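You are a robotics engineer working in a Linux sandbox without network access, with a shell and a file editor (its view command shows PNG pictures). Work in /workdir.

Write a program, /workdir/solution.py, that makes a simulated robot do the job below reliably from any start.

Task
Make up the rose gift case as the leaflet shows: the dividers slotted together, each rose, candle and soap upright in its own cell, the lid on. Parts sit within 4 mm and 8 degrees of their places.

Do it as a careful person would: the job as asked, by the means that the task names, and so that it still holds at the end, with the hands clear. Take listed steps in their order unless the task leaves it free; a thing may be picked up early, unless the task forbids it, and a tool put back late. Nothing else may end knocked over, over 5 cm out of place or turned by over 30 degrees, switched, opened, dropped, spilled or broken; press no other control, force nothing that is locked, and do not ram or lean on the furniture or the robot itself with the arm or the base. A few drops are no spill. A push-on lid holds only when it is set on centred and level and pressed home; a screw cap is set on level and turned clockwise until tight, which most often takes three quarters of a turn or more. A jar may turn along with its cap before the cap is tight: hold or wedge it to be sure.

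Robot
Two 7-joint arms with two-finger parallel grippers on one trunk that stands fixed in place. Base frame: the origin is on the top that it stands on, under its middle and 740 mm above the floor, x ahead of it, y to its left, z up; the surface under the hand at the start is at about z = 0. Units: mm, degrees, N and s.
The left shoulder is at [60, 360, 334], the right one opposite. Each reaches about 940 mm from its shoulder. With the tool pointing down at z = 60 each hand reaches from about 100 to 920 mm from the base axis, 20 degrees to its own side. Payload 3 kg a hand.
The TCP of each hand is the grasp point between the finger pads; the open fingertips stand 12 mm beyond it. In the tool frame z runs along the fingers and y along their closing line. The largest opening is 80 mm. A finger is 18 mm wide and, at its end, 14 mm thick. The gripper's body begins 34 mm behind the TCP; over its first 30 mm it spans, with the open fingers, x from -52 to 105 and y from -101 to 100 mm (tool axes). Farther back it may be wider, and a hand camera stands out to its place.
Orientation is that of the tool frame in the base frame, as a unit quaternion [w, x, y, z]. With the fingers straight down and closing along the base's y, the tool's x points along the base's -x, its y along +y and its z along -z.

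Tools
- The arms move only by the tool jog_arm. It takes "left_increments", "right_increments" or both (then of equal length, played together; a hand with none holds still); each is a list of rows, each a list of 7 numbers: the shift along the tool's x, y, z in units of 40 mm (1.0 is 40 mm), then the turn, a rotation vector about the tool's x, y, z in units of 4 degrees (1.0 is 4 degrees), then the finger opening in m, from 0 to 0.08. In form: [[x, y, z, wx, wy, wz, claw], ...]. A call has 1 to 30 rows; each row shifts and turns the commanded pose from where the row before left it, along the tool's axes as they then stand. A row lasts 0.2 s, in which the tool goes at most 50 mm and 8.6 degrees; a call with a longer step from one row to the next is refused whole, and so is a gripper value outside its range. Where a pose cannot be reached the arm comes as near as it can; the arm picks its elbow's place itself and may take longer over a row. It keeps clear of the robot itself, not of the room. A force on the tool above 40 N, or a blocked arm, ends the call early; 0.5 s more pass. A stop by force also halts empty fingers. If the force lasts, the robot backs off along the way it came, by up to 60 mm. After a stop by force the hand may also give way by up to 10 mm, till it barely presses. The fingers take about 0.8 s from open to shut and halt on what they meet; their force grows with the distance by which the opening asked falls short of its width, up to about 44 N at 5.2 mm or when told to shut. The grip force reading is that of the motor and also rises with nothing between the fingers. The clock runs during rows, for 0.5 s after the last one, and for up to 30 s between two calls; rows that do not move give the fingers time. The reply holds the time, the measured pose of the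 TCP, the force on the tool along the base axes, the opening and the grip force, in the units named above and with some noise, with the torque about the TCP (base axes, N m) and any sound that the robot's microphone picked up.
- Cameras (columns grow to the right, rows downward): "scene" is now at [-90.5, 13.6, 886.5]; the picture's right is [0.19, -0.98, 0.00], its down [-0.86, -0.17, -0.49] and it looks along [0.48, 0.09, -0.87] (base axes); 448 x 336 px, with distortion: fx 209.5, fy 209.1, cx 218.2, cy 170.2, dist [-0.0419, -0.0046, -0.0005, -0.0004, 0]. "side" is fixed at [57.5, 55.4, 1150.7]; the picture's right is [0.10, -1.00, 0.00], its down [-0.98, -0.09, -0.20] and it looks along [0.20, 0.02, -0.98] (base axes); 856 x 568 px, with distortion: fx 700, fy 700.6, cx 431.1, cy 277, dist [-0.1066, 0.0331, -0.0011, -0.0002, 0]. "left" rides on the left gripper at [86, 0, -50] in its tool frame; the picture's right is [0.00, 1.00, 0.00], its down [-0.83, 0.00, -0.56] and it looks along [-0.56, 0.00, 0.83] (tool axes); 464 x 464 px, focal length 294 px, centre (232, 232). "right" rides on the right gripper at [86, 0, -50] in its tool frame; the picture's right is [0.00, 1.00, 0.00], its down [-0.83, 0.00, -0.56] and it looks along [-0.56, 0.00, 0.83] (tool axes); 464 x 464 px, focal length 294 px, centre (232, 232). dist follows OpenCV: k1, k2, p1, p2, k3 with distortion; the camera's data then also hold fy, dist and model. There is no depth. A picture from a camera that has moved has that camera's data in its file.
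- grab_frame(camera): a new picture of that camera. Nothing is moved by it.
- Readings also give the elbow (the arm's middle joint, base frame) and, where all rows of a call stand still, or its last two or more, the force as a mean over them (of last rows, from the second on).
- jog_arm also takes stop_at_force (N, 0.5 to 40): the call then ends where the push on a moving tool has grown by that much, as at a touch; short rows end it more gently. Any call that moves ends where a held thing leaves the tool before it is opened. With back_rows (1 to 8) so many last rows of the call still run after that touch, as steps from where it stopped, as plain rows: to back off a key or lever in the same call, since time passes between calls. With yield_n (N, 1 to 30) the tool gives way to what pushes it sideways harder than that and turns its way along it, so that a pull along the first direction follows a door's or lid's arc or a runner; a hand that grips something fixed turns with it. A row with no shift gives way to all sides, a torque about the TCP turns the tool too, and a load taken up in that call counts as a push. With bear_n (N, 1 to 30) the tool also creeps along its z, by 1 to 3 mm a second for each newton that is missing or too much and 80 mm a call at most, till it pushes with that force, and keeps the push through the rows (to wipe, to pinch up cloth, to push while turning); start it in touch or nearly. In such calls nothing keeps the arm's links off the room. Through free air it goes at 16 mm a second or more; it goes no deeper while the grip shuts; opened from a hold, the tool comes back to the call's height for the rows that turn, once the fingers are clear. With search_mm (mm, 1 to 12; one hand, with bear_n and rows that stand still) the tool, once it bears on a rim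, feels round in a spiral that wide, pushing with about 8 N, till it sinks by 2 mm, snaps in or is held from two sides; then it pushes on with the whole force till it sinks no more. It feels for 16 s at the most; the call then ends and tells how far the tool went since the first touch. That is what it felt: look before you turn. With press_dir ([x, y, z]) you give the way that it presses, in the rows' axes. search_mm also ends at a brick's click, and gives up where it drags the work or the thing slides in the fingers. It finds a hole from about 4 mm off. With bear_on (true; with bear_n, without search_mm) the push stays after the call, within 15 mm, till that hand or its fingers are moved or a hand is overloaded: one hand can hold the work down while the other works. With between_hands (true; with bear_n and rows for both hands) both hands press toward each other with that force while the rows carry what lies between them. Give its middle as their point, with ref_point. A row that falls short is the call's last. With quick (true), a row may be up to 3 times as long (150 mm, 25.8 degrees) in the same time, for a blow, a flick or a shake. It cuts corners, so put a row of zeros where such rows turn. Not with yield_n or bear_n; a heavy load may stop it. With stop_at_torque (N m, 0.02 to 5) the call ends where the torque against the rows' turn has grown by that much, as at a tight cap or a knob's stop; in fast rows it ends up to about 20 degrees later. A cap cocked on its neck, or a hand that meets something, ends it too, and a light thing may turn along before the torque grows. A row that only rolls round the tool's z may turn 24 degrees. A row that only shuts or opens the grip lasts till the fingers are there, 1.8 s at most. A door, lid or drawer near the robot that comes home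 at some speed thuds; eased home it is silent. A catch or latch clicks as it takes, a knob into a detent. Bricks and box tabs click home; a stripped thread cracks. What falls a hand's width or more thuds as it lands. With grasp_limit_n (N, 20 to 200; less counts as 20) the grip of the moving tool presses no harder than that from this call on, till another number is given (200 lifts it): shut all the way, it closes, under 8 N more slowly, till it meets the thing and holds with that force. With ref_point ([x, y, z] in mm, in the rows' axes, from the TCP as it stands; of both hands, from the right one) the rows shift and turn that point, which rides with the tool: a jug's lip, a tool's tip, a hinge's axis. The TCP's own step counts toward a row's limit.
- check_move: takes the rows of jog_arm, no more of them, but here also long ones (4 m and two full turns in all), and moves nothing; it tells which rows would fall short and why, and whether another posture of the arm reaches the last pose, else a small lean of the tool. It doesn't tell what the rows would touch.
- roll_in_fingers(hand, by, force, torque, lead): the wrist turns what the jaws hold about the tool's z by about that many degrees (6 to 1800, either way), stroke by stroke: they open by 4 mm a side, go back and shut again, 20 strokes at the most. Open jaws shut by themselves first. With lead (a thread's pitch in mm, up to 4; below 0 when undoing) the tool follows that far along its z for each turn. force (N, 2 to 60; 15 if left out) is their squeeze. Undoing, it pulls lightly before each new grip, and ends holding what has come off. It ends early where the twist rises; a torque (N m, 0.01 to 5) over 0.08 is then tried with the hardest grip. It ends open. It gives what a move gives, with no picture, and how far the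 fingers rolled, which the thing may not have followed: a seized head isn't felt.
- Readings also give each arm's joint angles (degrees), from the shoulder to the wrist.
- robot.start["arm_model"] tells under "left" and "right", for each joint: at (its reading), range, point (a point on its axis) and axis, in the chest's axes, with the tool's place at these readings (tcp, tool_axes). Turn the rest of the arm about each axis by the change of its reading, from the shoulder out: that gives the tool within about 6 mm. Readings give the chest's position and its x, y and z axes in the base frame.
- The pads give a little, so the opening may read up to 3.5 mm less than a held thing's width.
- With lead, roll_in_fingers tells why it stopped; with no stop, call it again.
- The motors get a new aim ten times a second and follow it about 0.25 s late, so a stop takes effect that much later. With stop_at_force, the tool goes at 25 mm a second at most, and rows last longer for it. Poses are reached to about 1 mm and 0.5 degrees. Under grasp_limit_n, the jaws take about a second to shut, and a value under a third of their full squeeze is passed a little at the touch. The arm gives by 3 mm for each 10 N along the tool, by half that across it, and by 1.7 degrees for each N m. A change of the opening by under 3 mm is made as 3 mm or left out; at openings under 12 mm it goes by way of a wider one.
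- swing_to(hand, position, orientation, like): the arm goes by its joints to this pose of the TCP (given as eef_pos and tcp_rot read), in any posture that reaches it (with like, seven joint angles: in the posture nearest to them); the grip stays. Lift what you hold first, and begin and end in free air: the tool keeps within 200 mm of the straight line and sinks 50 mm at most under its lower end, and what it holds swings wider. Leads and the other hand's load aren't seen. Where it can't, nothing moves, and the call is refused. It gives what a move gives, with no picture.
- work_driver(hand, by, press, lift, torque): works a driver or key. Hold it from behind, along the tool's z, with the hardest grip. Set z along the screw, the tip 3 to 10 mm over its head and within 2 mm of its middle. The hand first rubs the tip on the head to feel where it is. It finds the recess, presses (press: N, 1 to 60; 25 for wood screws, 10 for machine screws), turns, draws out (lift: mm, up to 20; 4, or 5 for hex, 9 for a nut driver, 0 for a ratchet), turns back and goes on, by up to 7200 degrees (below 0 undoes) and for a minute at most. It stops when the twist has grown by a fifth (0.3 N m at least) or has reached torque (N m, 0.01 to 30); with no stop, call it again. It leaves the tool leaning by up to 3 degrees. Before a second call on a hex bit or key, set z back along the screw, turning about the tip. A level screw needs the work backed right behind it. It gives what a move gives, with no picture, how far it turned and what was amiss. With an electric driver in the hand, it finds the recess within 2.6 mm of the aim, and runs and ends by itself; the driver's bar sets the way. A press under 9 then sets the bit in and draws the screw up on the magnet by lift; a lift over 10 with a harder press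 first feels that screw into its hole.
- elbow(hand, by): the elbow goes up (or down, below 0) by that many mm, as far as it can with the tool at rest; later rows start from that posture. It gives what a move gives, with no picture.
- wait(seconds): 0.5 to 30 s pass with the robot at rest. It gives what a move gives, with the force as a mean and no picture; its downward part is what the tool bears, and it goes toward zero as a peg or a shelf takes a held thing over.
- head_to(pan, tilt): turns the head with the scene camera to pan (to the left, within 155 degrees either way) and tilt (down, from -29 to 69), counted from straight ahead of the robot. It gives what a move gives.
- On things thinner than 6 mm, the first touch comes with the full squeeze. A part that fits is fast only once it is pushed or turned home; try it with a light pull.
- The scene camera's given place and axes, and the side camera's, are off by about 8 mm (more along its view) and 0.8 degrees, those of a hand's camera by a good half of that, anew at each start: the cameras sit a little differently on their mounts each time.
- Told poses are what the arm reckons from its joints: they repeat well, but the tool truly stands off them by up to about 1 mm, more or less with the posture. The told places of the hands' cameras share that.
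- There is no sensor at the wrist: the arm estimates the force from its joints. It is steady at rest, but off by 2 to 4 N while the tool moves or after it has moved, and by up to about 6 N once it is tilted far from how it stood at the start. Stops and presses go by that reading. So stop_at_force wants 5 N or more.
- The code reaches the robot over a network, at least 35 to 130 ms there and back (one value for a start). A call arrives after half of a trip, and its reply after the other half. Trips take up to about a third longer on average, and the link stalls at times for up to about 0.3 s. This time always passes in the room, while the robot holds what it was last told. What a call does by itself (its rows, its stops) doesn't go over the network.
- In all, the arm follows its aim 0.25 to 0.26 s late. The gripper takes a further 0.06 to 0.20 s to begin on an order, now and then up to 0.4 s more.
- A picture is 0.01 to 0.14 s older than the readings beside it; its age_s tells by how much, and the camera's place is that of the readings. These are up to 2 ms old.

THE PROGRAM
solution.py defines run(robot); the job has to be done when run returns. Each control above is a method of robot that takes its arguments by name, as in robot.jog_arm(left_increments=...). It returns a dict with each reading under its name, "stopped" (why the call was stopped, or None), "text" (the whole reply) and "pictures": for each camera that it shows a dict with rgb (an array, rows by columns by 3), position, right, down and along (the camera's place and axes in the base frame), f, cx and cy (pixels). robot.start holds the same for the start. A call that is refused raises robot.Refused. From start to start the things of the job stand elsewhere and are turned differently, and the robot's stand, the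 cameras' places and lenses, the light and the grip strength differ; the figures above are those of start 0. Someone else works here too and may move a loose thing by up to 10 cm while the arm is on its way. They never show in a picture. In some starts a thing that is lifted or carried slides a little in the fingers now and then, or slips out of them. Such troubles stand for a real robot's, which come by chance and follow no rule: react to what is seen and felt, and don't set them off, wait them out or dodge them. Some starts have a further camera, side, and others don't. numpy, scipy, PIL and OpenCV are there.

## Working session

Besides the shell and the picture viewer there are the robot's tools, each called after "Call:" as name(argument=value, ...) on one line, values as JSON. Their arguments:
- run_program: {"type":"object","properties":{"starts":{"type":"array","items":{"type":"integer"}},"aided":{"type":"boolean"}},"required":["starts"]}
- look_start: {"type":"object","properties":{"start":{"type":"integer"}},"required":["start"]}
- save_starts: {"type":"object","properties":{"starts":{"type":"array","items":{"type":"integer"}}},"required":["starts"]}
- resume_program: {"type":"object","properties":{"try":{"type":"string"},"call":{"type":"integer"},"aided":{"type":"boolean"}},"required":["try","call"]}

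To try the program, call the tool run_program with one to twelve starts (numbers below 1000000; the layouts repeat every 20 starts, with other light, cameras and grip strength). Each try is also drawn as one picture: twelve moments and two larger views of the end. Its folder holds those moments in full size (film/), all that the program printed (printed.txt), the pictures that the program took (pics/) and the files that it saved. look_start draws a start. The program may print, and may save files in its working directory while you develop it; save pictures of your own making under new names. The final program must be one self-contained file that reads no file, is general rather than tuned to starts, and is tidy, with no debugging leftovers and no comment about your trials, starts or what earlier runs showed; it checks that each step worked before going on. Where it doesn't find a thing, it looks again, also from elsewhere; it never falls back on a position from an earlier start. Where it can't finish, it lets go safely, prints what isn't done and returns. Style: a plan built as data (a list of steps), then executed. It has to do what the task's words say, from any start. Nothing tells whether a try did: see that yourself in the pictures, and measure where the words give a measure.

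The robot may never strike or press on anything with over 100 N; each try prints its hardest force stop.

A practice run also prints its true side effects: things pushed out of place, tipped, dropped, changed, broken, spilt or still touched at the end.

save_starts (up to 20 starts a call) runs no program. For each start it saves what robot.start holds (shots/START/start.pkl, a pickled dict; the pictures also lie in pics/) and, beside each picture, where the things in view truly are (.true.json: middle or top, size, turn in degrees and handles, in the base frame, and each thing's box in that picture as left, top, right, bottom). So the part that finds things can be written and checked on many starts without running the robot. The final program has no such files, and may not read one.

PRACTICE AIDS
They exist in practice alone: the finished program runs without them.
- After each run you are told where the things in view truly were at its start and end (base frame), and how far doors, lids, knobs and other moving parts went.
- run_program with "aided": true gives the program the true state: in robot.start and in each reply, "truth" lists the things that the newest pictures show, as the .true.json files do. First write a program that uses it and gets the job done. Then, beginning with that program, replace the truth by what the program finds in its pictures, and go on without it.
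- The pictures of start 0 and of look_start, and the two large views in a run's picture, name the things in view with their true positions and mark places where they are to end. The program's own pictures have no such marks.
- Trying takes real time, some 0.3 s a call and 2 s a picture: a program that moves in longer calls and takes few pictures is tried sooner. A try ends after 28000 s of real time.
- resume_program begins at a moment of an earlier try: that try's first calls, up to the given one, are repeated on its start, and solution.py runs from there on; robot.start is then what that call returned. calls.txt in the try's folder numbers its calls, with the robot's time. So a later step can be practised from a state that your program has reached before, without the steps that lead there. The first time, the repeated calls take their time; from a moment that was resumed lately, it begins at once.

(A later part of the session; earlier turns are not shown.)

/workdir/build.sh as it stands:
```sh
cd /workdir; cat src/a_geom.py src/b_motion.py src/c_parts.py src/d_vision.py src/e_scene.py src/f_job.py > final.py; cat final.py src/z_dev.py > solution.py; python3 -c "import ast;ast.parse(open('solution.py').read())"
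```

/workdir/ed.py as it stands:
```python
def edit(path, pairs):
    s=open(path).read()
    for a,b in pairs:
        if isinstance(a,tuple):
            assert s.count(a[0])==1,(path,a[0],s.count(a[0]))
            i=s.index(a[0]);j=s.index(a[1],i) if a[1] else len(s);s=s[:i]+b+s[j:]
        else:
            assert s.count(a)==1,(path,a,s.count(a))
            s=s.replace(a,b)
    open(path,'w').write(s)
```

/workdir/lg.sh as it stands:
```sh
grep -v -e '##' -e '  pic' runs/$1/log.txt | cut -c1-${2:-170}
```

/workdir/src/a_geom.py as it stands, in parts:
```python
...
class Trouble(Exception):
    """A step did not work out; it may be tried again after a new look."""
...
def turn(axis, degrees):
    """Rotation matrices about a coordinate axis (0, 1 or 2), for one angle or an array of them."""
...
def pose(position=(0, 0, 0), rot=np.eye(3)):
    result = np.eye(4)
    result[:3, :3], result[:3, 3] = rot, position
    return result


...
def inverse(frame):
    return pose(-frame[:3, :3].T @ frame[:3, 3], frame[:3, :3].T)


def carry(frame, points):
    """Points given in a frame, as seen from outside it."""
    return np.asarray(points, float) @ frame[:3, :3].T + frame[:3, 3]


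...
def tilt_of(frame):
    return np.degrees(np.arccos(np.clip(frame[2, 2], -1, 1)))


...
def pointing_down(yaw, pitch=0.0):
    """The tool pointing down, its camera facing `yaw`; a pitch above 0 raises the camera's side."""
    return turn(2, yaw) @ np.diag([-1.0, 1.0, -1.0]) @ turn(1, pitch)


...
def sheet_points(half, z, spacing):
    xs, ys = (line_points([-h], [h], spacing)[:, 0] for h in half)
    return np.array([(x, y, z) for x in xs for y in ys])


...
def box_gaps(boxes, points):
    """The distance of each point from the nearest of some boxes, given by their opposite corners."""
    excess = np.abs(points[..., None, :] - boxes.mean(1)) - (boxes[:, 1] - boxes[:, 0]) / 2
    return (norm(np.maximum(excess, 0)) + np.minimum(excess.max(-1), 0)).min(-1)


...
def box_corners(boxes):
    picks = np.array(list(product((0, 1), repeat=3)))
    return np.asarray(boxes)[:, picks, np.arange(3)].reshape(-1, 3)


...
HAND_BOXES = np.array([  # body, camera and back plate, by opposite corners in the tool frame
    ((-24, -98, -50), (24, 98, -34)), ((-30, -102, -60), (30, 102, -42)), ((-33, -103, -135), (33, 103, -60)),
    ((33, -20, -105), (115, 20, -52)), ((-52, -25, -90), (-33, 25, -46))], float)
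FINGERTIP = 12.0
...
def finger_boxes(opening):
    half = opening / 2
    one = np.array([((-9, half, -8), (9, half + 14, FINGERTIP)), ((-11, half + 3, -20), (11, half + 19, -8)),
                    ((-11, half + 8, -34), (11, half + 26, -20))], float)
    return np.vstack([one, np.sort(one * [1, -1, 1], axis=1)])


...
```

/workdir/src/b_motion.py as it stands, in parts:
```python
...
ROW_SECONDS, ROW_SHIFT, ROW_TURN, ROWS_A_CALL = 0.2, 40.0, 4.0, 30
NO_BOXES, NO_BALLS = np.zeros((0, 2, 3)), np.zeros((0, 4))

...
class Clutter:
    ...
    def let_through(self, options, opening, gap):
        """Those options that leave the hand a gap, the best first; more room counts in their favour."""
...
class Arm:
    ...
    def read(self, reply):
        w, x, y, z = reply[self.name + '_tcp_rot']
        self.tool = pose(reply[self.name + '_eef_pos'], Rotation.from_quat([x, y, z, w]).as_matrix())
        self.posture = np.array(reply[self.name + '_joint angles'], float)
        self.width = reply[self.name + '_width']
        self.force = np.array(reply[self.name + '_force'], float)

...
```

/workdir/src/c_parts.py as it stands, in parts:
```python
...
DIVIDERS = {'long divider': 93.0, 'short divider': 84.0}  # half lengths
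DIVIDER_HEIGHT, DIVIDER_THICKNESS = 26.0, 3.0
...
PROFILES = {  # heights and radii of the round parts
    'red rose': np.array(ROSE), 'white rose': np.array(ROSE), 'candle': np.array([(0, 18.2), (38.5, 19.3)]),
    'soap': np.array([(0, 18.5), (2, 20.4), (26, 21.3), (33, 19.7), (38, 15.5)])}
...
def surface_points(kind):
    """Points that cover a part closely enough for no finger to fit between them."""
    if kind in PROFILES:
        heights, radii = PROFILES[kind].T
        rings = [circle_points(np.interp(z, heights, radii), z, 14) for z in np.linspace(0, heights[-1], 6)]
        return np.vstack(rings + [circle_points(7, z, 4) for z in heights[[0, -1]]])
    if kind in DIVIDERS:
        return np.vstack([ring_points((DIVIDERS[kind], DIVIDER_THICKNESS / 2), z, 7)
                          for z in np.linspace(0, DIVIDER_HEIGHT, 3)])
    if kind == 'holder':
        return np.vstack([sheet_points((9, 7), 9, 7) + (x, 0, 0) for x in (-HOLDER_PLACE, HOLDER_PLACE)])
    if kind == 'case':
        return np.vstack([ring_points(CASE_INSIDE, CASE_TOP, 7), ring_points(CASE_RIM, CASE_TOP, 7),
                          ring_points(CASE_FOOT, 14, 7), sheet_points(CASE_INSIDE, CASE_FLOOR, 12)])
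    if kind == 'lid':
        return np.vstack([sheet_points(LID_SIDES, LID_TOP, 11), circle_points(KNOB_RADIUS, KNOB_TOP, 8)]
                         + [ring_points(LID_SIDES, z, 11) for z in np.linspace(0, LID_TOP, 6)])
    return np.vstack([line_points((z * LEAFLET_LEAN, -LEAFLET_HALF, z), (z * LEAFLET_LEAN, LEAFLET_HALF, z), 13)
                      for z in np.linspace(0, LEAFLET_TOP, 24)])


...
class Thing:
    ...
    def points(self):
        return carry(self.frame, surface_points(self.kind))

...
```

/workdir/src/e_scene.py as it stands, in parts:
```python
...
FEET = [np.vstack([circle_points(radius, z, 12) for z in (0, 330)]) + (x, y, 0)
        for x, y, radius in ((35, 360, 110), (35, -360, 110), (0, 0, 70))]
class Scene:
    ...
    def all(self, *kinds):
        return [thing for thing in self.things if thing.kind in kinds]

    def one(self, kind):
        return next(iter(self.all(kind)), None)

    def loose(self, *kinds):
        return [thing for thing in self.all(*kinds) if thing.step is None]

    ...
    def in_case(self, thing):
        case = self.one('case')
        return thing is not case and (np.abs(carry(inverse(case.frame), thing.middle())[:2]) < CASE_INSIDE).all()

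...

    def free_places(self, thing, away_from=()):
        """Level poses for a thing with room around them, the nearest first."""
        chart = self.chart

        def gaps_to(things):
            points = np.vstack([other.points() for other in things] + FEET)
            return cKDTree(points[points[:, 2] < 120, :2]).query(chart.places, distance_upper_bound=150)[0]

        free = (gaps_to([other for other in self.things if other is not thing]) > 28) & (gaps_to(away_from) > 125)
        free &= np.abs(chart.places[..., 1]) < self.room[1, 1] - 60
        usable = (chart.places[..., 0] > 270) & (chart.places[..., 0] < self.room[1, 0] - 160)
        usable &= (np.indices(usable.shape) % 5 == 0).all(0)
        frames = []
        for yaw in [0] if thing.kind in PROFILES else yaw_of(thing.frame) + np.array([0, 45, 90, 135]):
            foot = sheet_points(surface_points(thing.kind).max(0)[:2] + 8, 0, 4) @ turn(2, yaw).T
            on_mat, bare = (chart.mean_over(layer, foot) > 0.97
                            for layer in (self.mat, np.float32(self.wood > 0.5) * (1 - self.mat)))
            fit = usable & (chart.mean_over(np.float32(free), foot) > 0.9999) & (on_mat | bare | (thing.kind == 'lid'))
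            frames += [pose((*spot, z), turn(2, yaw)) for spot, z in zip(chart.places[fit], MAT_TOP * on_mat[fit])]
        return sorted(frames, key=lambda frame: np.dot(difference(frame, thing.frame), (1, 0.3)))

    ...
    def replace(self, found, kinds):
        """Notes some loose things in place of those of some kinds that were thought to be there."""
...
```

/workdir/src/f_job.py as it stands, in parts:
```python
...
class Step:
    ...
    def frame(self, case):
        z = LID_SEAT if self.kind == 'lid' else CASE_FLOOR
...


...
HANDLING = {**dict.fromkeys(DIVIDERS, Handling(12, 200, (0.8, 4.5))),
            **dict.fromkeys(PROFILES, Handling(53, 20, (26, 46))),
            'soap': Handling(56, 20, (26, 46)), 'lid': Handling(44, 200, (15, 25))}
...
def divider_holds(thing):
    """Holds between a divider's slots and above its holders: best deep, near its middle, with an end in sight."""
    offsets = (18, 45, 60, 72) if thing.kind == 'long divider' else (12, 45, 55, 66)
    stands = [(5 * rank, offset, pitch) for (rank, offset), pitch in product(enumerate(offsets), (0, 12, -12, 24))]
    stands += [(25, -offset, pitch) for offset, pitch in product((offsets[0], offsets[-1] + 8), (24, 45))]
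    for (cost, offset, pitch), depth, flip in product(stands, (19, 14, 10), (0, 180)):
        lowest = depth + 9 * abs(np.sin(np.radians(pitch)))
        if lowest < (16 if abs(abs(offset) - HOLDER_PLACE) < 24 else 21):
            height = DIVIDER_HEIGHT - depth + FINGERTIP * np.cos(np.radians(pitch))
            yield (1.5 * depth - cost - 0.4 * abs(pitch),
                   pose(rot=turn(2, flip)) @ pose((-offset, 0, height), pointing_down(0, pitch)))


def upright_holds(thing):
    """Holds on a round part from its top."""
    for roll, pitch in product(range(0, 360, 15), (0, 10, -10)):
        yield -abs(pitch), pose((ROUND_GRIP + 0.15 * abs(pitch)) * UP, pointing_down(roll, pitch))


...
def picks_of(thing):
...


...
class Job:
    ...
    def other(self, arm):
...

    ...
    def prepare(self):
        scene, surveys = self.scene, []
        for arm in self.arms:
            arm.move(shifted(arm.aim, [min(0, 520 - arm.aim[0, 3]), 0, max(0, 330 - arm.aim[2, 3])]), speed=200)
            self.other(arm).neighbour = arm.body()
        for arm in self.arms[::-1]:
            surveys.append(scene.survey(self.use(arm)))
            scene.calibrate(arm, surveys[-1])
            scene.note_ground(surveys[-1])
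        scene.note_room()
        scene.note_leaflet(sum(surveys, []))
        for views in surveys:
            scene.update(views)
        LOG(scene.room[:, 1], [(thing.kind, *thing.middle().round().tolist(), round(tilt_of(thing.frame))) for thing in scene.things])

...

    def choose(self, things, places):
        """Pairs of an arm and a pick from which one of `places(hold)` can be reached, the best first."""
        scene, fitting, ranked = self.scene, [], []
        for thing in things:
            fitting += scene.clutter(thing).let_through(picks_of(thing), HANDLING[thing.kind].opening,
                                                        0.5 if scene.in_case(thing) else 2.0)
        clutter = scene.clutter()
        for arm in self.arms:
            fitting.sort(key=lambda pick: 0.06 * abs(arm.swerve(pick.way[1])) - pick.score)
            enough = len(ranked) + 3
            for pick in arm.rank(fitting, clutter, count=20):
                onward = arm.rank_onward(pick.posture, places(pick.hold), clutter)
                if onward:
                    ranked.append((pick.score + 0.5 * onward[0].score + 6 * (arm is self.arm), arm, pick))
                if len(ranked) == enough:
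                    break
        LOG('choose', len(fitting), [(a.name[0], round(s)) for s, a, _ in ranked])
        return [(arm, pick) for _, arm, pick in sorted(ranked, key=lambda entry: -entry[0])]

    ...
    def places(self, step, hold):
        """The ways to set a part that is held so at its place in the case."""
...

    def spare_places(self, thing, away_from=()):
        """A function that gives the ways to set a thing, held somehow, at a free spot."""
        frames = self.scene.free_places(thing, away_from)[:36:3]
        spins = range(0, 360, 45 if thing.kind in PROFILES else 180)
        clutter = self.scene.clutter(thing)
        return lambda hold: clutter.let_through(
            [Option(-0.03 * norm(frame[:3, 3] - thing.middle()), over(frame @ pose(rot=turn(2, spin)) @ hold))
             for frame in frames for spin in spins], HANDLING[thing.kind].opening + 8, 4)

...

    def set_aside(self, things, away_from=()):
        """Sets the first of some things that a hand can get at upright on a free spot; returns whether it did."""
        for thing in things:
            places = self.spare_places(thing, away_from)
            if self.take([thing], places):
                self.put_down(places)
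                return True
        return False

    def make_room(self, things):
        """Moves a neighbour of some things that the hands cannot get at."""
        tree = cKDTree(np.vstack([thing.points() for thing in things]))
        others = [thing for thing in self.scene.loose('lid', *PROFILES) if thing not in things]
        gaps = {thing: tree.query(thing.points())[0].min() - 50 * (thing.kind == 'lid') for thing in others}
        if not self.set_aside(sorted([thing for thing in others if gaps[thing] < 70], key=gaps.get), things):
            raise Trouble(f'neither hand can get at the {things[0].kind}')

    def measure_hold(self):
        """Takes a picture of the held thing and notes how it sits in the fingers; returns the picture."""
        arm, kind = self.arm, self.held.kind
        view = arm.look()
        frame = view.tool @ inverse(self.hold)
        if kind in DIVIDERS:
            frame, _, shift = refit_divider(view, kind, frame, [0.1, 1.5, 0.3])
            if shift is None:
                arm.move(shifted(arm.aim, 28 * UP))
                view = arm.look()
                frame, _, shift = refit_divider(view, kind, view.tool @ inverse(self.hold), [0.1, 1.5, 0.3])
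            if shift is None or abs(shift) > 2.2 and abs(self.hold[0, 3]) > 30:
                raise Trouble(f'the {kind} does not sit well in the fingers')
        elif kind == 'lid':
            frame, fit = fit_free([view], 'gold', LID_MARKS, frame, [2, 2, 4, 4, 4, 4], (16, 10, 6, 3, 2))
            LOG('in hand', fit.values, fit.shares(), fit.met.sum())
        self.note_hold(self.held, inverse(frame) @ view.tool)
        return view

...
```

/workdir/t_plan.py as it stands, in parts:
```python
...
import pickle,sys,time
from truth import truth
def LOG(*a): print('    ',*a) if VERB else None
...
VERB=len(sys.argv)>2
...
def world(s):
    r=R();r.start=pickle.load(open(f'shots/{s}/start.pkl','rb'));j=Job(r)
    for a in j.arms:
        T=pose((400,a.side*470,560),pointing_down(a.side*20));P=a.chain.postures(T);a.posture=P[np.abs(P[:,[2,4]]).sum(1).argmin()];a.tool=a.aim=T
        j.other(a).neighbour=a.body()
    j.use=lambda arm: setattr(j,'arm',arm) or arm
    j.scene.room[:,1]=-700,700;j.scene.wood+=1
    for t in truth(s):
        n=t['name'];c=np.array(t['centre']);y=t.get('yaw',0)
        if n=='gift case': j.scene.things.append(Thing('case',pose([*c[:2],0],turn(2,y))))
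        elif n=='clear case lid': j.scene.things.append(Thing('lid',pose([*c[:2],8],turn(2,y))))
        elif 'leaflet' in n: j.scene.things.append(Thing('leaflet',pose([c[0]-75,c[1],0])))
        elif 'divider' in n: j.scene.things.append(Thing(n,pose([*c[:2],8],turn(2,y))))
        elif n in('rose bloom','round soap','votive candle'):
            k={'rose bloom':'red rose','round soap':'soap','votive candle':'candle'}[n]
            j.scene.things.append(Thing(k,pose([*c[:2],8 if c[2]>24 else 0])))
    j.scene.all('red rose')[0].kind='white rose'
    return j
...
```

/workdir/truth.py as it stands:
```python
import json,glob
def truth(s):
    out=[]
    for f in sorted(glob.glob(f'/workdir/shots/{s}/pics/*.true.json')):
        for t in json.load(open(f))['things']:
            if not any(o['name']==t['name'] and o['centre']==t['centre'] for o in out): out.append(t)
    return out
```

```bash
cd /workdir && python3 - <<'E'
exec(open('ed.py').read())
edit('src/e_scene.py',[(("    def free_places(self","        free &= np.abs(chart"),'''    def free_places(self, thing, away_from):
        """Level poses for a thing with room around them, and more room toward some points; the nearest first."""
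        chart = self.chart

        def gaps_to(points):
            return cKDTree(points[points[:, 2] < 120, :2]).query(chart.places, distance_upper_bound=150)[0]

        free = gaps_to(np.vstack([other.points() for other in self.things if other is not thing] + FEET)) > 28
        free &= gaps_to(away_from) > 70
''')])
edit('src/b_motion.py',[("NO_BOXES, NO_BALLS = np.zeros((0, 2, 3)), np.zeros((0, 4))","NO_POINTS, NO_BALLS, NO_BOXES = np.zeros((0, 3)), np.zeros((0, 4)), np.zeros((0, 2, 3))")])
edit('src/f_job.py',[
("product((offsets[0], offsets[-1] + 8), (24, 45))]","product((offsets[0], offsets[-1] + 9), (24, 34, 45, 54))]"),
(("    def choose(self","        for arm in self.arms:\n            fitting.sort"),'''    def choose(self, things, places, without=()):
        """Pairs of an arm and a pick from which one of `places(hold)` can be reached, the best first."""
        scene, fitting, ranked = self.scene, [], []
        for thing in things:
            fitting += scene.clutter(thing, *without).let_through(picks_of(thing), HANDLING[thing.kind].opening,
                                                                  0.5 if scene.in_case(thing) else 2.0)
        clutter = scene.clutter(*without)
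'''),
("def spare_places(self, thing, away_from=())","def spare_places(self, thing, away_from=NO_POINTS)"),
("def set_aside(self, things, away_from=())","def set_aside(self, things, away_from=NO_POINTS)"),
(("    def make_room(self","    def measure_hold"),'''    def make_room(self, things):
        """Moves what is most in the way of the pick that would be best for one of some things on a clear table."""
        others = [thing for thing in self.scene.loose('lid', *PROFILES) if thing not in things]
        for _, pick in self.choose(things, self.spare_places(things[0]), others)[:1]:
            tool, boxes = pick.way[1], np.vstack([HAND_BOXES, finger_boxes(HANDLING[pick.thing.kind].opening)])
            gaps = {thing: box_gaps(boxes, carry(inverse(tool), thing.points())).min() for thing in others}
            if self.set_aside(sorted([thing for thing in others if gaps[thing] < 60], key=gaps.get),
                              np.vstack([carry(tool, box_corners(boxes)), pick.thing.points()])):
                return
        raise Trouble(f'neither hand can get at the {things[0].kind}')

'''),
])
E
(OMP_NUM_THREADS=1 python3 t_plan2.py '[4,16,1,3,15,13,19]' > /tmp/p1 & OMP_NUM_THREADS=1 python3 t_plan2.py '[11,0,2,8,12,14,18]' > /tmp/p2; wait); cat /tmp/p1 /tmp/p2 | sed 's/[crws]:[lr]45 /. /g'
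```

```text
4 FAIL neither hand can get at the long divider FAIL neither hand can get at the long divider s:l4[12,19,0] s:l11[-75,27,24] ->[ 390. -500.] s:r45[45,24,12] . . . . . . . . . l:r45 42s
16 l:r23[72,28,0] l:l16 ->[465. 425.] l:r39[60,24,12] s:l40[12,19,0] s:l44[55,24,0] . . . . . . . . . l:l45 34s
1 l:r14[72,28,0] l:l30 ->[465. 425.] l:l27[-81,20,45] ->[290. 375.] l:r45[60,24,12] s:l45[12,19,0] s:l45[45,24,0] . . . . . . . . r:r35 l:l45 39s
3 l:r44[18,28,0] l:r31[18,28,0] s:l2[55,24,12] s:r3F[66,24,12] . . . . w:r16F . . . r:r35 l:r45 36s
15 l:r38[60,24,0] l:r31[72,24,0] s:l4[55,24,12] FAIL neither hand can get at the short divider . . . . w:r17F . . . r:r25 l:r45 44s
13 l:r27[72,24,12] l:r20[72,24,12] s:l13[66,24,12] s:l0[66,24,12] . . . . . . . . r:r14F l:l18 43s
19 l:l20F[45,28,0] l:l-3F[72,24,0] s:l45[12,19,0] s:l45[45,24,0] . . . . . . . r:r39 . l:l39 37s
11 l:l6F[-81,22,34] ->[290. 175.] l:r45[18,24,0] FAIL neither hand can get at the long divider s:l34[45,24,12] s:l20[55,24,12] . . . FAIL neither hand can get at the soap . . . . . l:l25 35s
0 l:r3[45,24,12] l:l25F[72,28,0] s:l45[12,19,0] s:l45[12,19,0] . . . . . . . r:r43 . l:l45 28s
2 l:r45[60,28,0] l:r45[72,28,0] s:l21[55,24,0] s:l4[66,24,12] . . . . w:r27F . . . r:r32 l:r45 28s
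8 l:r44[18,19,0] l:r44[18,24,0] s:l20[66,24,12] FAIL neither hand can get at the short divider . . . . w:r22F . . . r:r22 l:r45 29s
12 l:r44[60,24,0] l:r44[72,24,0] s:l21[55,24,0] s:l4[66,24,12] . . . . . . . . r:r32 l:r45 35s
14 l:r19[60,24,12] l:l21[-81,24,45] ->[340. 400.] l:r45[-81,26,34] ->[290. 375.] l:r36[45,24,12] s:l41[55,24,0] s:l21[55,24,12] . . . . . . . . . l:l45 43s
18 l:l24F[18,28,0] l:l19F[45,28,0] s:l45[12,19,12] s:l45[12,19,12] . . . . . . r:r42 . . l:l25 37s
```

```bash
cd /workdir && cat > t_dbg.py <<'E'
exec(open('t_plan.py').read().split("if __name__")[0])
for s,kind,rem in ((4,'long',0),(15,'short',1),(8,'short',1),(11,'long',1)):
    j=world(s);VERB=True
    sc=j.scene
    kind+=' divider'
    ds=sorted(sc.all(kind),key=lambda t:t.frame[0,3])
    if rem: sc.things.remove(ds.pop())
    things=ds
    others = [thing for thing in sc.loose('lid', *PROFILES) if thing not in things]
    print(s,'free',len(sc.free_places(things[0],NO_POINTS)))
    for a, pick in j.choose(things, j.spare_places(things[0]), others)[:1]:
        tool, boxes = pick.way[1], np.vstack([HAND_BOXES, finger_boxes(HANDLING[pick.thing.kind].opening)])
        gaps = {thing: box_gaps(boxes, carry(inverse(tool), thing.points())).min() for thing in others}
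        print(a.name,tool[:3,3],tilt_of(tool),[(t.kind,round(g)) for t,g in gaps.items() if g<70])
        t=min(gaps,key=gaps.get);away=np.vstack([carry(tool, box_corners(boxes)), pick.thing.points()])
        print([f[:2,3] for f in sc.free_places(t,away)[:36:3]])
        j.choose([t],j.spare_places(t,away))
E
OMP_NUM_THREADS=1 python3 t_dbg.py
```

```text
4 free 212
     choose 176 [('r', -29), ('l', -19), ('l', -24), ('l', -2)]
left [257. 407.  32.] 168.00000000000003 [('lid', -3)]
[]
     choose 8 []
15 free 179
     choose 82 []
8 free 234
     choose 82 []
11 free 230
     choose 92 [('l', -31), ('l', -39)]
left [217. 419.  28.] 135.0 [('lid', -11)]
[array([515., 375.]), array([490., 300.]), array([515., 325.]), array([490., 275.]), array([490., 300.]), array([515., 300.]), array([490., 250.]), array([515., 275.]), array([490., 250.]), array([515., 225.])]
     choose 8 []
```

```bash
cd /workdir && python3 - <<'E'
exec(open('ed.py').read())
edit('src/e_scene.py',[("gaps_to(away_from) > 70","gaps_to(away_from) > 40")])
edit('src/f_job.py',[
(("    for (cost, offset, pitch), depth, flip","def upright_holds"),'''    below = np.vstack([surface_points('holder'), sheet_points((100, 7), 4, 7)])
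    for (cost, offset, pitch), depth, flip in product(stands, (19, 14, 10), (0, 180)):
        height = DIVIDER_HEIGHT - depth + FINGERTIP * np.cos(np.radians(pitch))
        hold = pose(rot=turn(2, flip)) @ pose((-offset, 0, height), pointing_down(0, pitch))
        if box_gaps(finger_boxes(0), carry(inverse(hold), below)).min() > 1:
            yield 1.5 * depth - cost - 0.4 * abs(pitch), hold


''')])
edit('src/c_parts.py',[("sheet_points((9, 7), 9, 7)","sheet_points((12, 7), 9, 5)")])
edit('t_plan.py',[("    j.scene.all('red rose')[0]","    if not j.scene.one('leaflet'): j.scene.things.append(Thing('leaflet',pose([555,j.scene.one('case').frame[1,3],0])))\n    j.scene.all('red rose')[0]")])
E
python3 - <<'E'
exec(open('/workdir/t_plan.py').read().split("if __name__")[0].replace("from truth import truth",""))
for k in DIVIDERS:
    H=list(divider_holds(Thing(k,np.eye(4))))[::2]
    print(k,len(H),[(int(-h[0,3]),round(float(26-h[2,3]-12*h[2,2])),round(float(np.degrees(np.arcsin(-h[0,2]))))) for s,h in H])
E
(OMP_NUM_THREADS=1 python3 t_plan2.py '[4,1,15,13]' > /tmp/p1 & OMP_NUM_THREADS=1 python3 t_plan2.py '[11,0,8,14]' > /tmp/p2; wait); cat /tmp/p1 /tmp/p2 | sed 's/[crws]:[lr]45 /. /g'
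```

```text
long divider 51 [(18, 19, 0), (18, 14, 0), (18, 10, 0), (18, 19, 12), (18, 14, 12), (18, 10, 12), (18, 19, -12), (18, 14, -12), (18, 10, -12), (18, 14, 24), (18, 10, 24), (45, 14, 0), (45, 10, 0), (45, 14, 12), (45, 10, 12), (45, 14, -12), (45, 10, -12), (45, 10, 24), (60, 14, 0), (60, 10, 0), (60, 14, 12), (60, 10, 12), (60, 14, -12), (60, 10, -12), (60, 10, 24), (72, 14, 0), (72, 10, 0), (72, 14, 12), (72, 10, 12), (72, 14, -12), (72, 10, -12), (72, 14, 24), (72, 10, 24), (-18, 19, 24), (-18, 14, 24), (-18, 10, 24), (-18, 14, 34), (-18, 10, 34), (-18, 14, 45), (-18, 10, 45), (-18, 14, 54), (-18, 10, 54), (-81, 19, 24), (-81, 14, 24), (-81, 10, 24), (-81, 14, 34), (-81, 10, 34), (-81, 14, 45), (-81, 10, 45), (-81, 14, 54), (-81, 10, 54)]
short divider 48 [(12, 19, 0), (12, 14, 0), (12, 10, 0), (12, 19, 12), (12, 14, 12), (12, 10, 12), (12, 19, -12), (12, 14, -12), (12, 10, -12), (12, 14, 24), (12, 10, 24), (45, 14, 0), (45, 10, 0), (45, 14, 12), (45, 10, 12), (45, 14, -12), (45, 10, -12), (45, 10, 24), (55, 14, 0), (55, 10, 0), (55, 14, 12), (55, 10, 12), (55, 14, -12), (55, 10, -12), (55, 10, 24), (66, 14, 0), (66, 10, 0), (66, 14, 12), (66, 10, 12), (66, 14, -12), (66, 10, -12), (66, 10, 24), (-12, 19, 24), (-12, 14, 24), (-12, 10, 24), (-12, 14, 34), (-12, 10, 34), (-12, 14, 45), (-12, 10, 45), (-12, 14, 54), (-12, 10, 54), (-75, 14, 24), (-75, 10, 24), (-75, 14, 34), (-75, 10, 34), (-75, 14, 45), (-75, 10, 45), (-75, 10, 54)]
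4 l:l24 ->[515. 325.] l:l5F[72,24,12] l:l7[-81,20,45] ->[290. 350.] l:r27[18,24,12] s:l4[12,19,0] s:l11[-75,27,24] ->[ 390. -500.] s:r45[45,24,12] . . . . . . . . . l:l45 56s
1 l:r14[72,28,0] l:l30 ->[465. 400.] l:l27[-81,20,45] ->[290. 350.] l:r45[60,24,12] s:l45[12,19,0] s:l45[45,24,0] . . . . . . . . r:r35 l:l45 47s
15 l:r38[60,24,0] l:r31[72,24,0] s:l4[55,24,12] . ->[ 390. -175.] s:r12[-75,23,54] ->[ 315. -575.] s:r31[12,24,12] . . . . w:r17F . . . r:r25 l:r45 64s
13 l:r27[72,24,12] l:r20[72,24,12] s:l13[66,24,12] s:l0[66,24,12] . . . . . . . . r:r14F l:l18 48s
11 l:l6F[-81,22,34] ->[290. 175.] l:r45[18,24,0] l:l25 ->[490. 375.] l:l11[-81,20,45] ->[290. 300.] l:r36[18,24,0] s:l42[55,24,12] s:l30[66,24,12] . . . . . . . . . l:l45 60s
0 l:r3[45,24,12] l:l25F[72,28,0] s:l45[12,19,0] s:l45[12,19,0] . . . . . . . r:r43 . l:l45 48s
8 l:r44[18,19,0] l:r44[18,24,0] s:l20[66,24,12] s:r25[-75,24,45] ->[ 340. -575.] s:r45[12,24,12] . . . . w:r22F . . . r:r22 l:r45 46s
14 l:r19[60,24,12] l:l19[-81,20,45] ->[340. 400.] l:r45[-81,26,34] ->[290. 375.] l:r36[45,24,12] s:l41[55,24,0] s:l21[55,24,12] . . . . . . . . . l:l45 55s
```

```bash
cd /workdir && sh build.sh
```

```text
(no output)
```

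Call:
run_program(starts=[4,11,15,13], aided=true)

```text
start 4: the program ran to its end; ended at 1001 s after 743 calls; force stops 0; side effects: none; picture: runs/012_start4/film.png
truly, at the start (base frame, mm): gift case middle [352.0, -18.0, 16.0], turned 163.0 degrees; long divider middle [206.0, 342.0, 21.0], turned -99.0 degrees; short divider middle [224.0, -329.0, 21.0], turned -87.0 degrees; long divider middle [246.0, 336.0, 21.0], turned -99.0 degrees; short divider middle [264.0, -327.0, 21.0], turned -87.0 degrees; votive candle middle [291.0, -193.0, 25.0], turned -172.0 degrees; votive candle middle [371.0, -258.0, 28.0], turned -83.0 degrees; rose bloom middle [310.0, -356.0, 29.0], turned 31.0 degrees; rose bloom middle [354.0, -204.0, 29.0], turned 3.0 degrees; rose bloom middle [302.0, -269.0, 29.0], turned -10.0 degrees; rose bloom middle [382.0, -395.0, 29.0], turned -87.0 degrees; round soap middle [453.0, -246.0, 27.0], turned -170.0 degrees; round soap middle [524.0, -410.0, 23.0], turned 20.0 degrees; rose bloom middle [450.0, -422.0, 29.0], turned -120.0 degrees; clear case lid middle [384.0, 315.0, 48.0], turned -99.0 degrees; gift case leaflet middle [623.0, -38.0, 133.0], turned -90.0 degrees
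truly, at the end (base frame, mm): gift case middle [352.0, -18.0, 16.0], turned 163.0 degrees; long divider middle [361.0, 8.0, 18.0], turned 163.0 degrees; short divider middle [381.0, -27.0, 18.0], turned -107.0 degrees; long divider middle [344.0, -45.0, 18.0], turned -17.0 degrees; short divider middle [323.0, -10.0, 18.0], turned -107.0 degrees; votive candle middle [410.0, -36.0, 25.0], turned -158.0 degrees; votive candle middle [293.0, 1.0, 25.0], turned -68.0 degrees; rose bloom middle [309.0, 56.0, 26.0], turned 61.0 degrees; rose bloom middle [276.0, -51.0, 26.0], turned 3.0 degrees; rose bloom middle [426.0, 18.0, 26.0], turned 6.0 degrees; rose bloom middle [392.0, -86.0, 26.0], turned -71.0 degrees; round soap middle [334.0, -70.0, 24.0], turned -145.0 degrees; round soap middle [370.0, 32.0, 24.0], turned 118.0 degrees; rose bloom middle [352.0, -19.0, 26.0], turned -79.0 degrees; clear case lid middle [353.0, -18.0, 52.0], turned 163.0 degrees
long divider at (0, -0.5): the long divider does not sit well in the fingers
short divider at (0.5, 0): the case does not stay in sight
The gift case is made up.

start 11: the program ran to its end; ended at 325 s after 250 calls; force stops 0; side effects: giftcase short1 is still touched; picture: runs/012_start11/film.png
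truly, at the start (base frame, mm): gift case middle [348.0, 11.0, 16.0], turned 114.0 degrees; long divider middle [199.0, 340.0, 21.0], turned -103.0 degrees; short divider middle [213.0, -287.0, 21.0], turned -89.0 degrees; long divider middle [239.0, 331.0, 21.0], turned -103.0 degrees; short divider middle [253.0, -287.0, 21.0], turned -89.0 degrees; votive candle middle [297.0, -185.0, 28.0], turned 128.0 degrees; votive candle middle [316.0, -303.0, 28.0], turned -14.0 degrees; rose bloom middle [325.0, -399.0, 29.0], turned 157.0 degrees; rose bloom middle [378.0, -180.0, 29.0], turned 89.0 degrees; rose bloom middle [409.0, -263.0, 29.0], turned 9.0 degrees; rose bloom middle [387.0, -363.0, 29.0], turned -89.0 degrees; round soap middle [458.0, -207.0, 27.0], turned -89.0 degrees; round soap middle [502.0, -282.0, 25.0], turned -108.0 degrees; rose bloom middle [460.0, -363.0, 29.0], turned -89.0 degrees; clear case lid middle [394.0, 379.0, 48.0], turned 91.0 degrees; gift case trimmings board middle [343.0, -286.0, 9.0], turned -89.0 degrees
truly, at the end (base frame, mm): gift case middle [348.0, 11.0, 16.0], turned 114.0 degrees; long divider middle [373.0, 22.0, 18.0], turned 114.0 degrees; short divider middle [212.0, -287.0, 21.0], turned -89.0 degrees; long divider middle [323.0, 1.0, 18.0], turned -66.0 degrees; short divider middle [339.0, 41.0, 96.0], turned -157.0 degrees; votive candle middle [296.0, -185.0, 28.0], turned 128.0 degrees; votive candle middle [315.0, -303.0, 28.0], turned -14.0 degrees; rose bloom middle [324.0, -399.0, 29.0], turned 157.0 degrees; rose bloom middle [377.0, -180.0, 29.0], turned 89.0 degrees; rose bloom middle [408.0, -263.0, 29.0], turned 10.0 degrees; rose bloom middle [386.0, -363.0, 29.0], turned -89.0 degrees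; round soap middle [457.0, -206.0, 27.0], turned -89.0 degrees; round soap middle [502.0, -282.0, 24.0], turned -108.0 degrees; rose bloom middle [459.0, -362.0, 29.0], turned -89.0 degrees; clear case lid middle [491.0, 374.0, 45.0], turned 91.0 degrees; gift case leaflet middle [621.0, 10.0, 133.0], turned -87.0 degrees
short divider at (0.5, 0): the short divider does not sit well in the fingers
short divider at (0.5, 0): the left arm finds no way
short divider at (0.5, 0): the left arm finds no way
short divider at (0.5, 0): the left arm finds no way
short divider at (0.5, 0): the left arm finds no way
short divider at (0.5, 0): the left arm finds no way
short divider at (0.5, 0): the left arm finds no way
short divider at (0.5, 0): the left arm finds no way
short divider at (0.5, 0): the left arm finds no way
short divider at (0.5, 0): the left arm finds no way
~~~~^^
  File "solution.py", line 1963, in finish
    self.put_down(self.spare_places(self.held))
    ~~~~~~~~~~~~~^^^^^^^^^^^^^^^^^^^^^^^^^^^^^^
  File "solution.py", line 1829, in put_down
    arm, tool = self.arm, self.carry_to(places(self.hold)).way[1]
                          ~~~~~~~~~~~~~^^^^^^^^^^^^^^^^^^^
  File "solution.py", line 1814, in carry_to
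    option = arm.reach_any(arm.rank_onward(arm.posture, options, clutter, count=6), clutter)
  File "solution.py", line 620, in reach_any
    raise Trouble(f'the {self.name} arm finds no way')
<run_path>.Trouble: the left arm finds no way

start 15: the program ran to its end; ended at 784 s after 597 calls; force stops 0; side effects: none; picture: runs/012_start15/film.png
truly, at the start (base frame, mm): gift case middle [321.0, 4.0, 16.0], turned 5.0 degrees; long divider middle [199.0, 275.0, 21.0], turned -90.0 degrees; short divider middle [216.0, -359.0, 21.0], turned -91.0 degrees; long divider middle [239.0, 275.0, 21.0], turned -90.0 degrees; short divider middle [256.0, -360.0, 21.0], turned -91.0 degrees; votive candle middle [325.0, -246.0, 28.0], turned -121.0 degrees; votive candle middle [316.0, -361.0, 28.0], turned -91.0 degrees; rose bloom middle [325.0, -437.0, 29.0], turned 82.0 degrees; rose bloom middle [387.0, -254.0, 29.0], turned 14.0 degrees; rose bloom middle [389.0, -363.0, 29.0], turned -91.0 degrees; rose bloom middle [387.0, -441.0, 29.0], turned -91.0 degrees; round soap middle [470.0, -248.0, 27.0], turned -71.0 degrees; round soap middle [462.0, -364.0, 27.0], turned -91.0 degrees; rose bloom middle [460.0, -442.0, 29.0], turned -91.0 degrees; clear case lid middle [403.0, 359.0, 47.0], turned 151.0 degrees; gift case leaflet middle [622.0, -74.0, 133.0], turned -91.0 degrees
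truly, at the end (base frame, mm): gift case middle [322.0, 5.0, 16.0], turned 5.0 degrees; long divider middle [325.0, -23.0, 18.0], turned 6.0 degrees; short divider middle [292.0, 1.0, 18.0], turned 95.0 degrees; long divider middle [319.0, 32.0, 18.0], turned 6.0 degrees; short divider middle [352.0, 7.0, 18.0], turned 95.0 degrees; votive candle middle [382.0, 10.0, 25.0], turned -97.0 degrees; votive candle middle [262.0, 0.0, 25.0], turned -149.0 degrees; rose bloom middle [257.0, 53.0, 26.0], turned 86.0 degrees; rose bloom middle [266.0, -55.0, 26.0], turned -58.0 degrees; rose bloom middle [377.0, 64.0, 26.0], turned -68.0 degrees; rose bloom middle [388.0, -43.0, 26.0], turned 8.0 degrees; round soap middle [316.0, 59.0, 24.0], turned -23.0 degrees; round soap middle [327.0, -50.0, 24.0], turned -42.0 degrees; rose bloom middle [321.0, 5.0, 26.0], turned -43.0 degrees; clear case lid middle [321.0, 4.0, 52.0], turned 6.0 degrees
The gift case is made up.

start 13: the program ran to its end; ended at 983 s after 706 calls; force stops 0; side effects: none; picture: runs/012_start13/film.png
truly, at the start (base frame, mm): gift case middle [234.0, 5.0, 16.0], turned 104.0 degrees; long divider middle [165.0, 296.0, 21.0], turned -89.0 degrees; short divider middle [174.0, -301.0, 21.0], turned -86.0 degrees; long divider middle [205.0, 297.0, 21.0], turned -89.0 degrees; short divider middle [214.0, -299.0, 21.0], turned -86.0 degrees; votive candle middle [269.0, -217.0, 28.0], turned -86.0 degrees; votive candle middle [260.0, -297.0, 28.0], turned -60.0 degrees; rose bloom middle [280.0, -372.0, 29.0], turned -86.0 degrees; rose bloom middle [329.0, -134.0, 18.0], turned -174.0 degrees; rose bloom middle [339.0, -271.0, 29.0], turned 52.0 degrees; rose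 bloom middle [355.0, -440.0, 18.0], turned 1.0 degrees; round soap middle [414.0, -206.0, 27.0], turned -86.0 degrees; round soap middle [464.0, -283.0, 24.0], turned -91.0 degrees; rose bloom middle [346.0, -348.0, 29.0], turned -128.0 degrees; clear case lid middle [375.0, 386.0, 47.0], turned 53.0 degrees; gift case leaflet middle [589.0, 10.0, 133.0], turned -91.0 degrees
truly, at the end (base frame, mm): gift case middle [234.0, 2.0, 16.0], turned 104.0 degrees; long divider middle [261.0, 9.0, 18.0], turned -76.0 degrees; short divider middle [242.0, -27.0, 18.0], turned -166.0 degrees; long divider middle [208.0, -5.0, 18.0], turned 104.0 degrees; short divider middle [226.0, 32.0, 18.0], turned -166.0 degrees; votive candle middle [218.0, 62.0, 25.0], turned -128.0 degrees; votive candle middle [248.0, -57.0, 25.0], turned -43.0 degrees; rose bloom middle [273.0, 74.0, 26.0], turned -150.0 degrees; rose bloom middle [302.0, -42.0, 26.0], turned -15.0 degrees; rose bloom middle [165.0, 48.0, 26.0], turned -15.0 degrees; rose bloom middle [195.0, -71.0, 26.0], turned 100.0 degrees; round soap middle [181.0, -10.0, 24.0], turned 180.0 degrees; round soap middle [287.0, 16.0, 24.0], turned -28.0 degrees; rose bloom middle [233.0, 1.0, 26.0], turned -171.0 degrees; clear case lid middle [233.0, 3.0, 52.0], turned -76.0 degrees
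short divider at (-0.5, 0): the right arm stopped in row 4 (right hand): the held thing left the tool; the commanded pose is now the measured one
red rose at (1, -1): the case does not stay in sight
red rose at (-1, -1): the left arm stopped in row 29 (left hand): the held thing left the tool; the commanded pose is now the measured one
The gift case is made up.
```

```bash
cd /workdir; sh lg.sh 012_start11 200 | tail -50; grep -n -B14 -A6 'does not sit' runs/012_start11/log.txt | cut -c1-200
```

```text
lowered [ 0.2 -0.7  2.2] [ 0.  -0.7  0.6]
case True [-0.1 -1.  -0.1] [0.8 1. ] 306 236
sunk [ 0.   0.3 -0.9] [-0.  -0.5 -0.1] [1. 1.] [86 86]
offset 1.72
===== short divider at (0.5, 0)
found [('short divider', 254.0, -286.0, 21.0, 0), ('short divider', 214.0, -286.0, 21.0, 0), ('red rose', 325.0, -399.0, 28.0, 0), ('soap', 459.0, -208.0, 28.0, 0), ('candle', 317.0, -303.0, 28.0, 0),
choose 162 [('r', 49), ('r', 52), ('r', 44), ('l', 117), ('l', 109), ('l', 114)]
hold left short divider [ 254.1 -285.5   21. ] [55.  -0.  23.7] 168.0 -0.0 [ 63.5  29.2   7.6 121.6   1.3  18.1 -21.3]
divider [-0.   1.7  0. ] 45 45 -1.1
gripped 2.3
divider [0. 0. 0.] 0 0 6.3
TROUBLE the short divider does not sit well in the fingers
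===== short divider at (0.5, 0)
TROUBLE the left arm finds no way
===== short divider at (0.5, 0)
TROUBLE the left arm finds no way
===== short divider at (0.5, 0)
TROUBLE the left arm finds no way
===== short divider at (0.5, 0)
TROUBLE the left arm finds no way
===== short divider at (0.5, 0)
TROUBLE the left arm finds no way
===== short divider at (0.5, 0)
TROUBLE the left arm finds no way
===== short divider at (0.5, 0)
TROUBLE the left arm finds no way
===== short divider at (0.5, 0)
TROUBLE the left arm finds no way
===== short divider at (0.5, 0)
TROUBLE the left arm finds no way
Traceback (most recent call last):
  File "solution.py", line 2018, in run
    try: _run(Spy(robot))
         ~~~~^^^^^^^^^^^^
  File "solution.py", line 1971, in run
    job.finish()
    ~~~~~~~~~~^^
  File "solution.py", line 1963, in finish
    self.put_down(self.spare_places(self.held))
    ~~~~~~~~~~~~~^^^^^^^^^^^^^^^^^^^^^^^^^^^^^^
  File "solution.py", line 1829, in put_down
    arm, tool = self.arm, self.carry_to(places(self.hold)).way[1]
                          ~~~~~~~~~~~~~^^^^^^^^^^^^^^^^^^^
  File "solution.py", line 1814, in carry_to
    option = arm.reach_any(arm.rank_onward(arm.posture, options, clutter, count=6), clutter)
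  File "solution.py", line 620, in reach_any
    raise Trouble(f'the {self.name} arm finds no way')
<run_path>.Trouble: the left arm finds no way

cpu 54.14
229-  ## swing_to REFUSED it found no way there; nothing moved
230-  ## 236 swing l 309.3 [ 253.3 -222.4   91.3] [ 45  32  25 121 -24  20  -4] 0 F [ 2.2 -1.7 -1.5] w 12.5  
231-  pic 42 work/attempt/take
232-divider [-0.   1.7  0. ] 45 45 -1.1
233-  ## 240 jog_a l 311.5 [ 252.9 -226.1   70.8] [ 47  35  23 119 -25  19  -2] 2 F [ 1.8 -1.  -1. ] w 12.5  
234-  ## 241 jog_a l 313.6 [ 253.  -231.5   31.4] [ 50  41  19 116 -27  16  -1] 8 F [ 0.5 -1.5  0.2] w 12.5  
235-  ## 242 jog_a l 314.4 [ 252.8 -231.5   31.6] [ 50  41  19 116 -27  16  -1] 1 F [ 0.4 -1.6  0. ] w 12.5  
236-  ## 243 jog_a l 315.7 [ 251.7 -231.4   31.7] [ 50  41  19 116 -27  16   0] 2 F [ 1.7 -1.1 -0.5] w 2.3  
237-gripped 2.3
238-  ## 244 jog_a l 316.7 [ 251.6 -231.8   43.5] [ 49  39  20 116 -27  17  -1] 2 F [ 0.5 -2.4 -1.7] w 2.3  
239-  ## 245 jog_a l 318.0 [ 252.1 -232.    93.6] [ 45  33  25 119 -23  21  -4] 4 F [ 1.2 -1.6 -2.9] w 2.1  
240-  ## 247 jog_a l 322.5 [387.5  61.1  89.3] [ -21   25   56  143  -21   31 -104] 18 F [ 1.6 -0.5  0. ] w 2.1  
241-  pic 43 work/attempt/set_in/hover_over/measure_hold
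242-divider [0. 0. 0.] 0 0 6.3
243:TROUBLE the short divider does not sit well in the fingers
244-  ## 250 jog_a l 325.3 [388.   60.9 130.5] [ -32   19   68  144  -13   36 -110] 5 F [ 0.6 -0.3 -1.5] w 2.1  
245-===== short divider at (0.5, 0)
246-TROUBLE the left arm finds no way
247-===== short divider at (0.5, 0)
248-TROUBLE the left arm finds no way
249-===== short divider at (0.5, 0)
```

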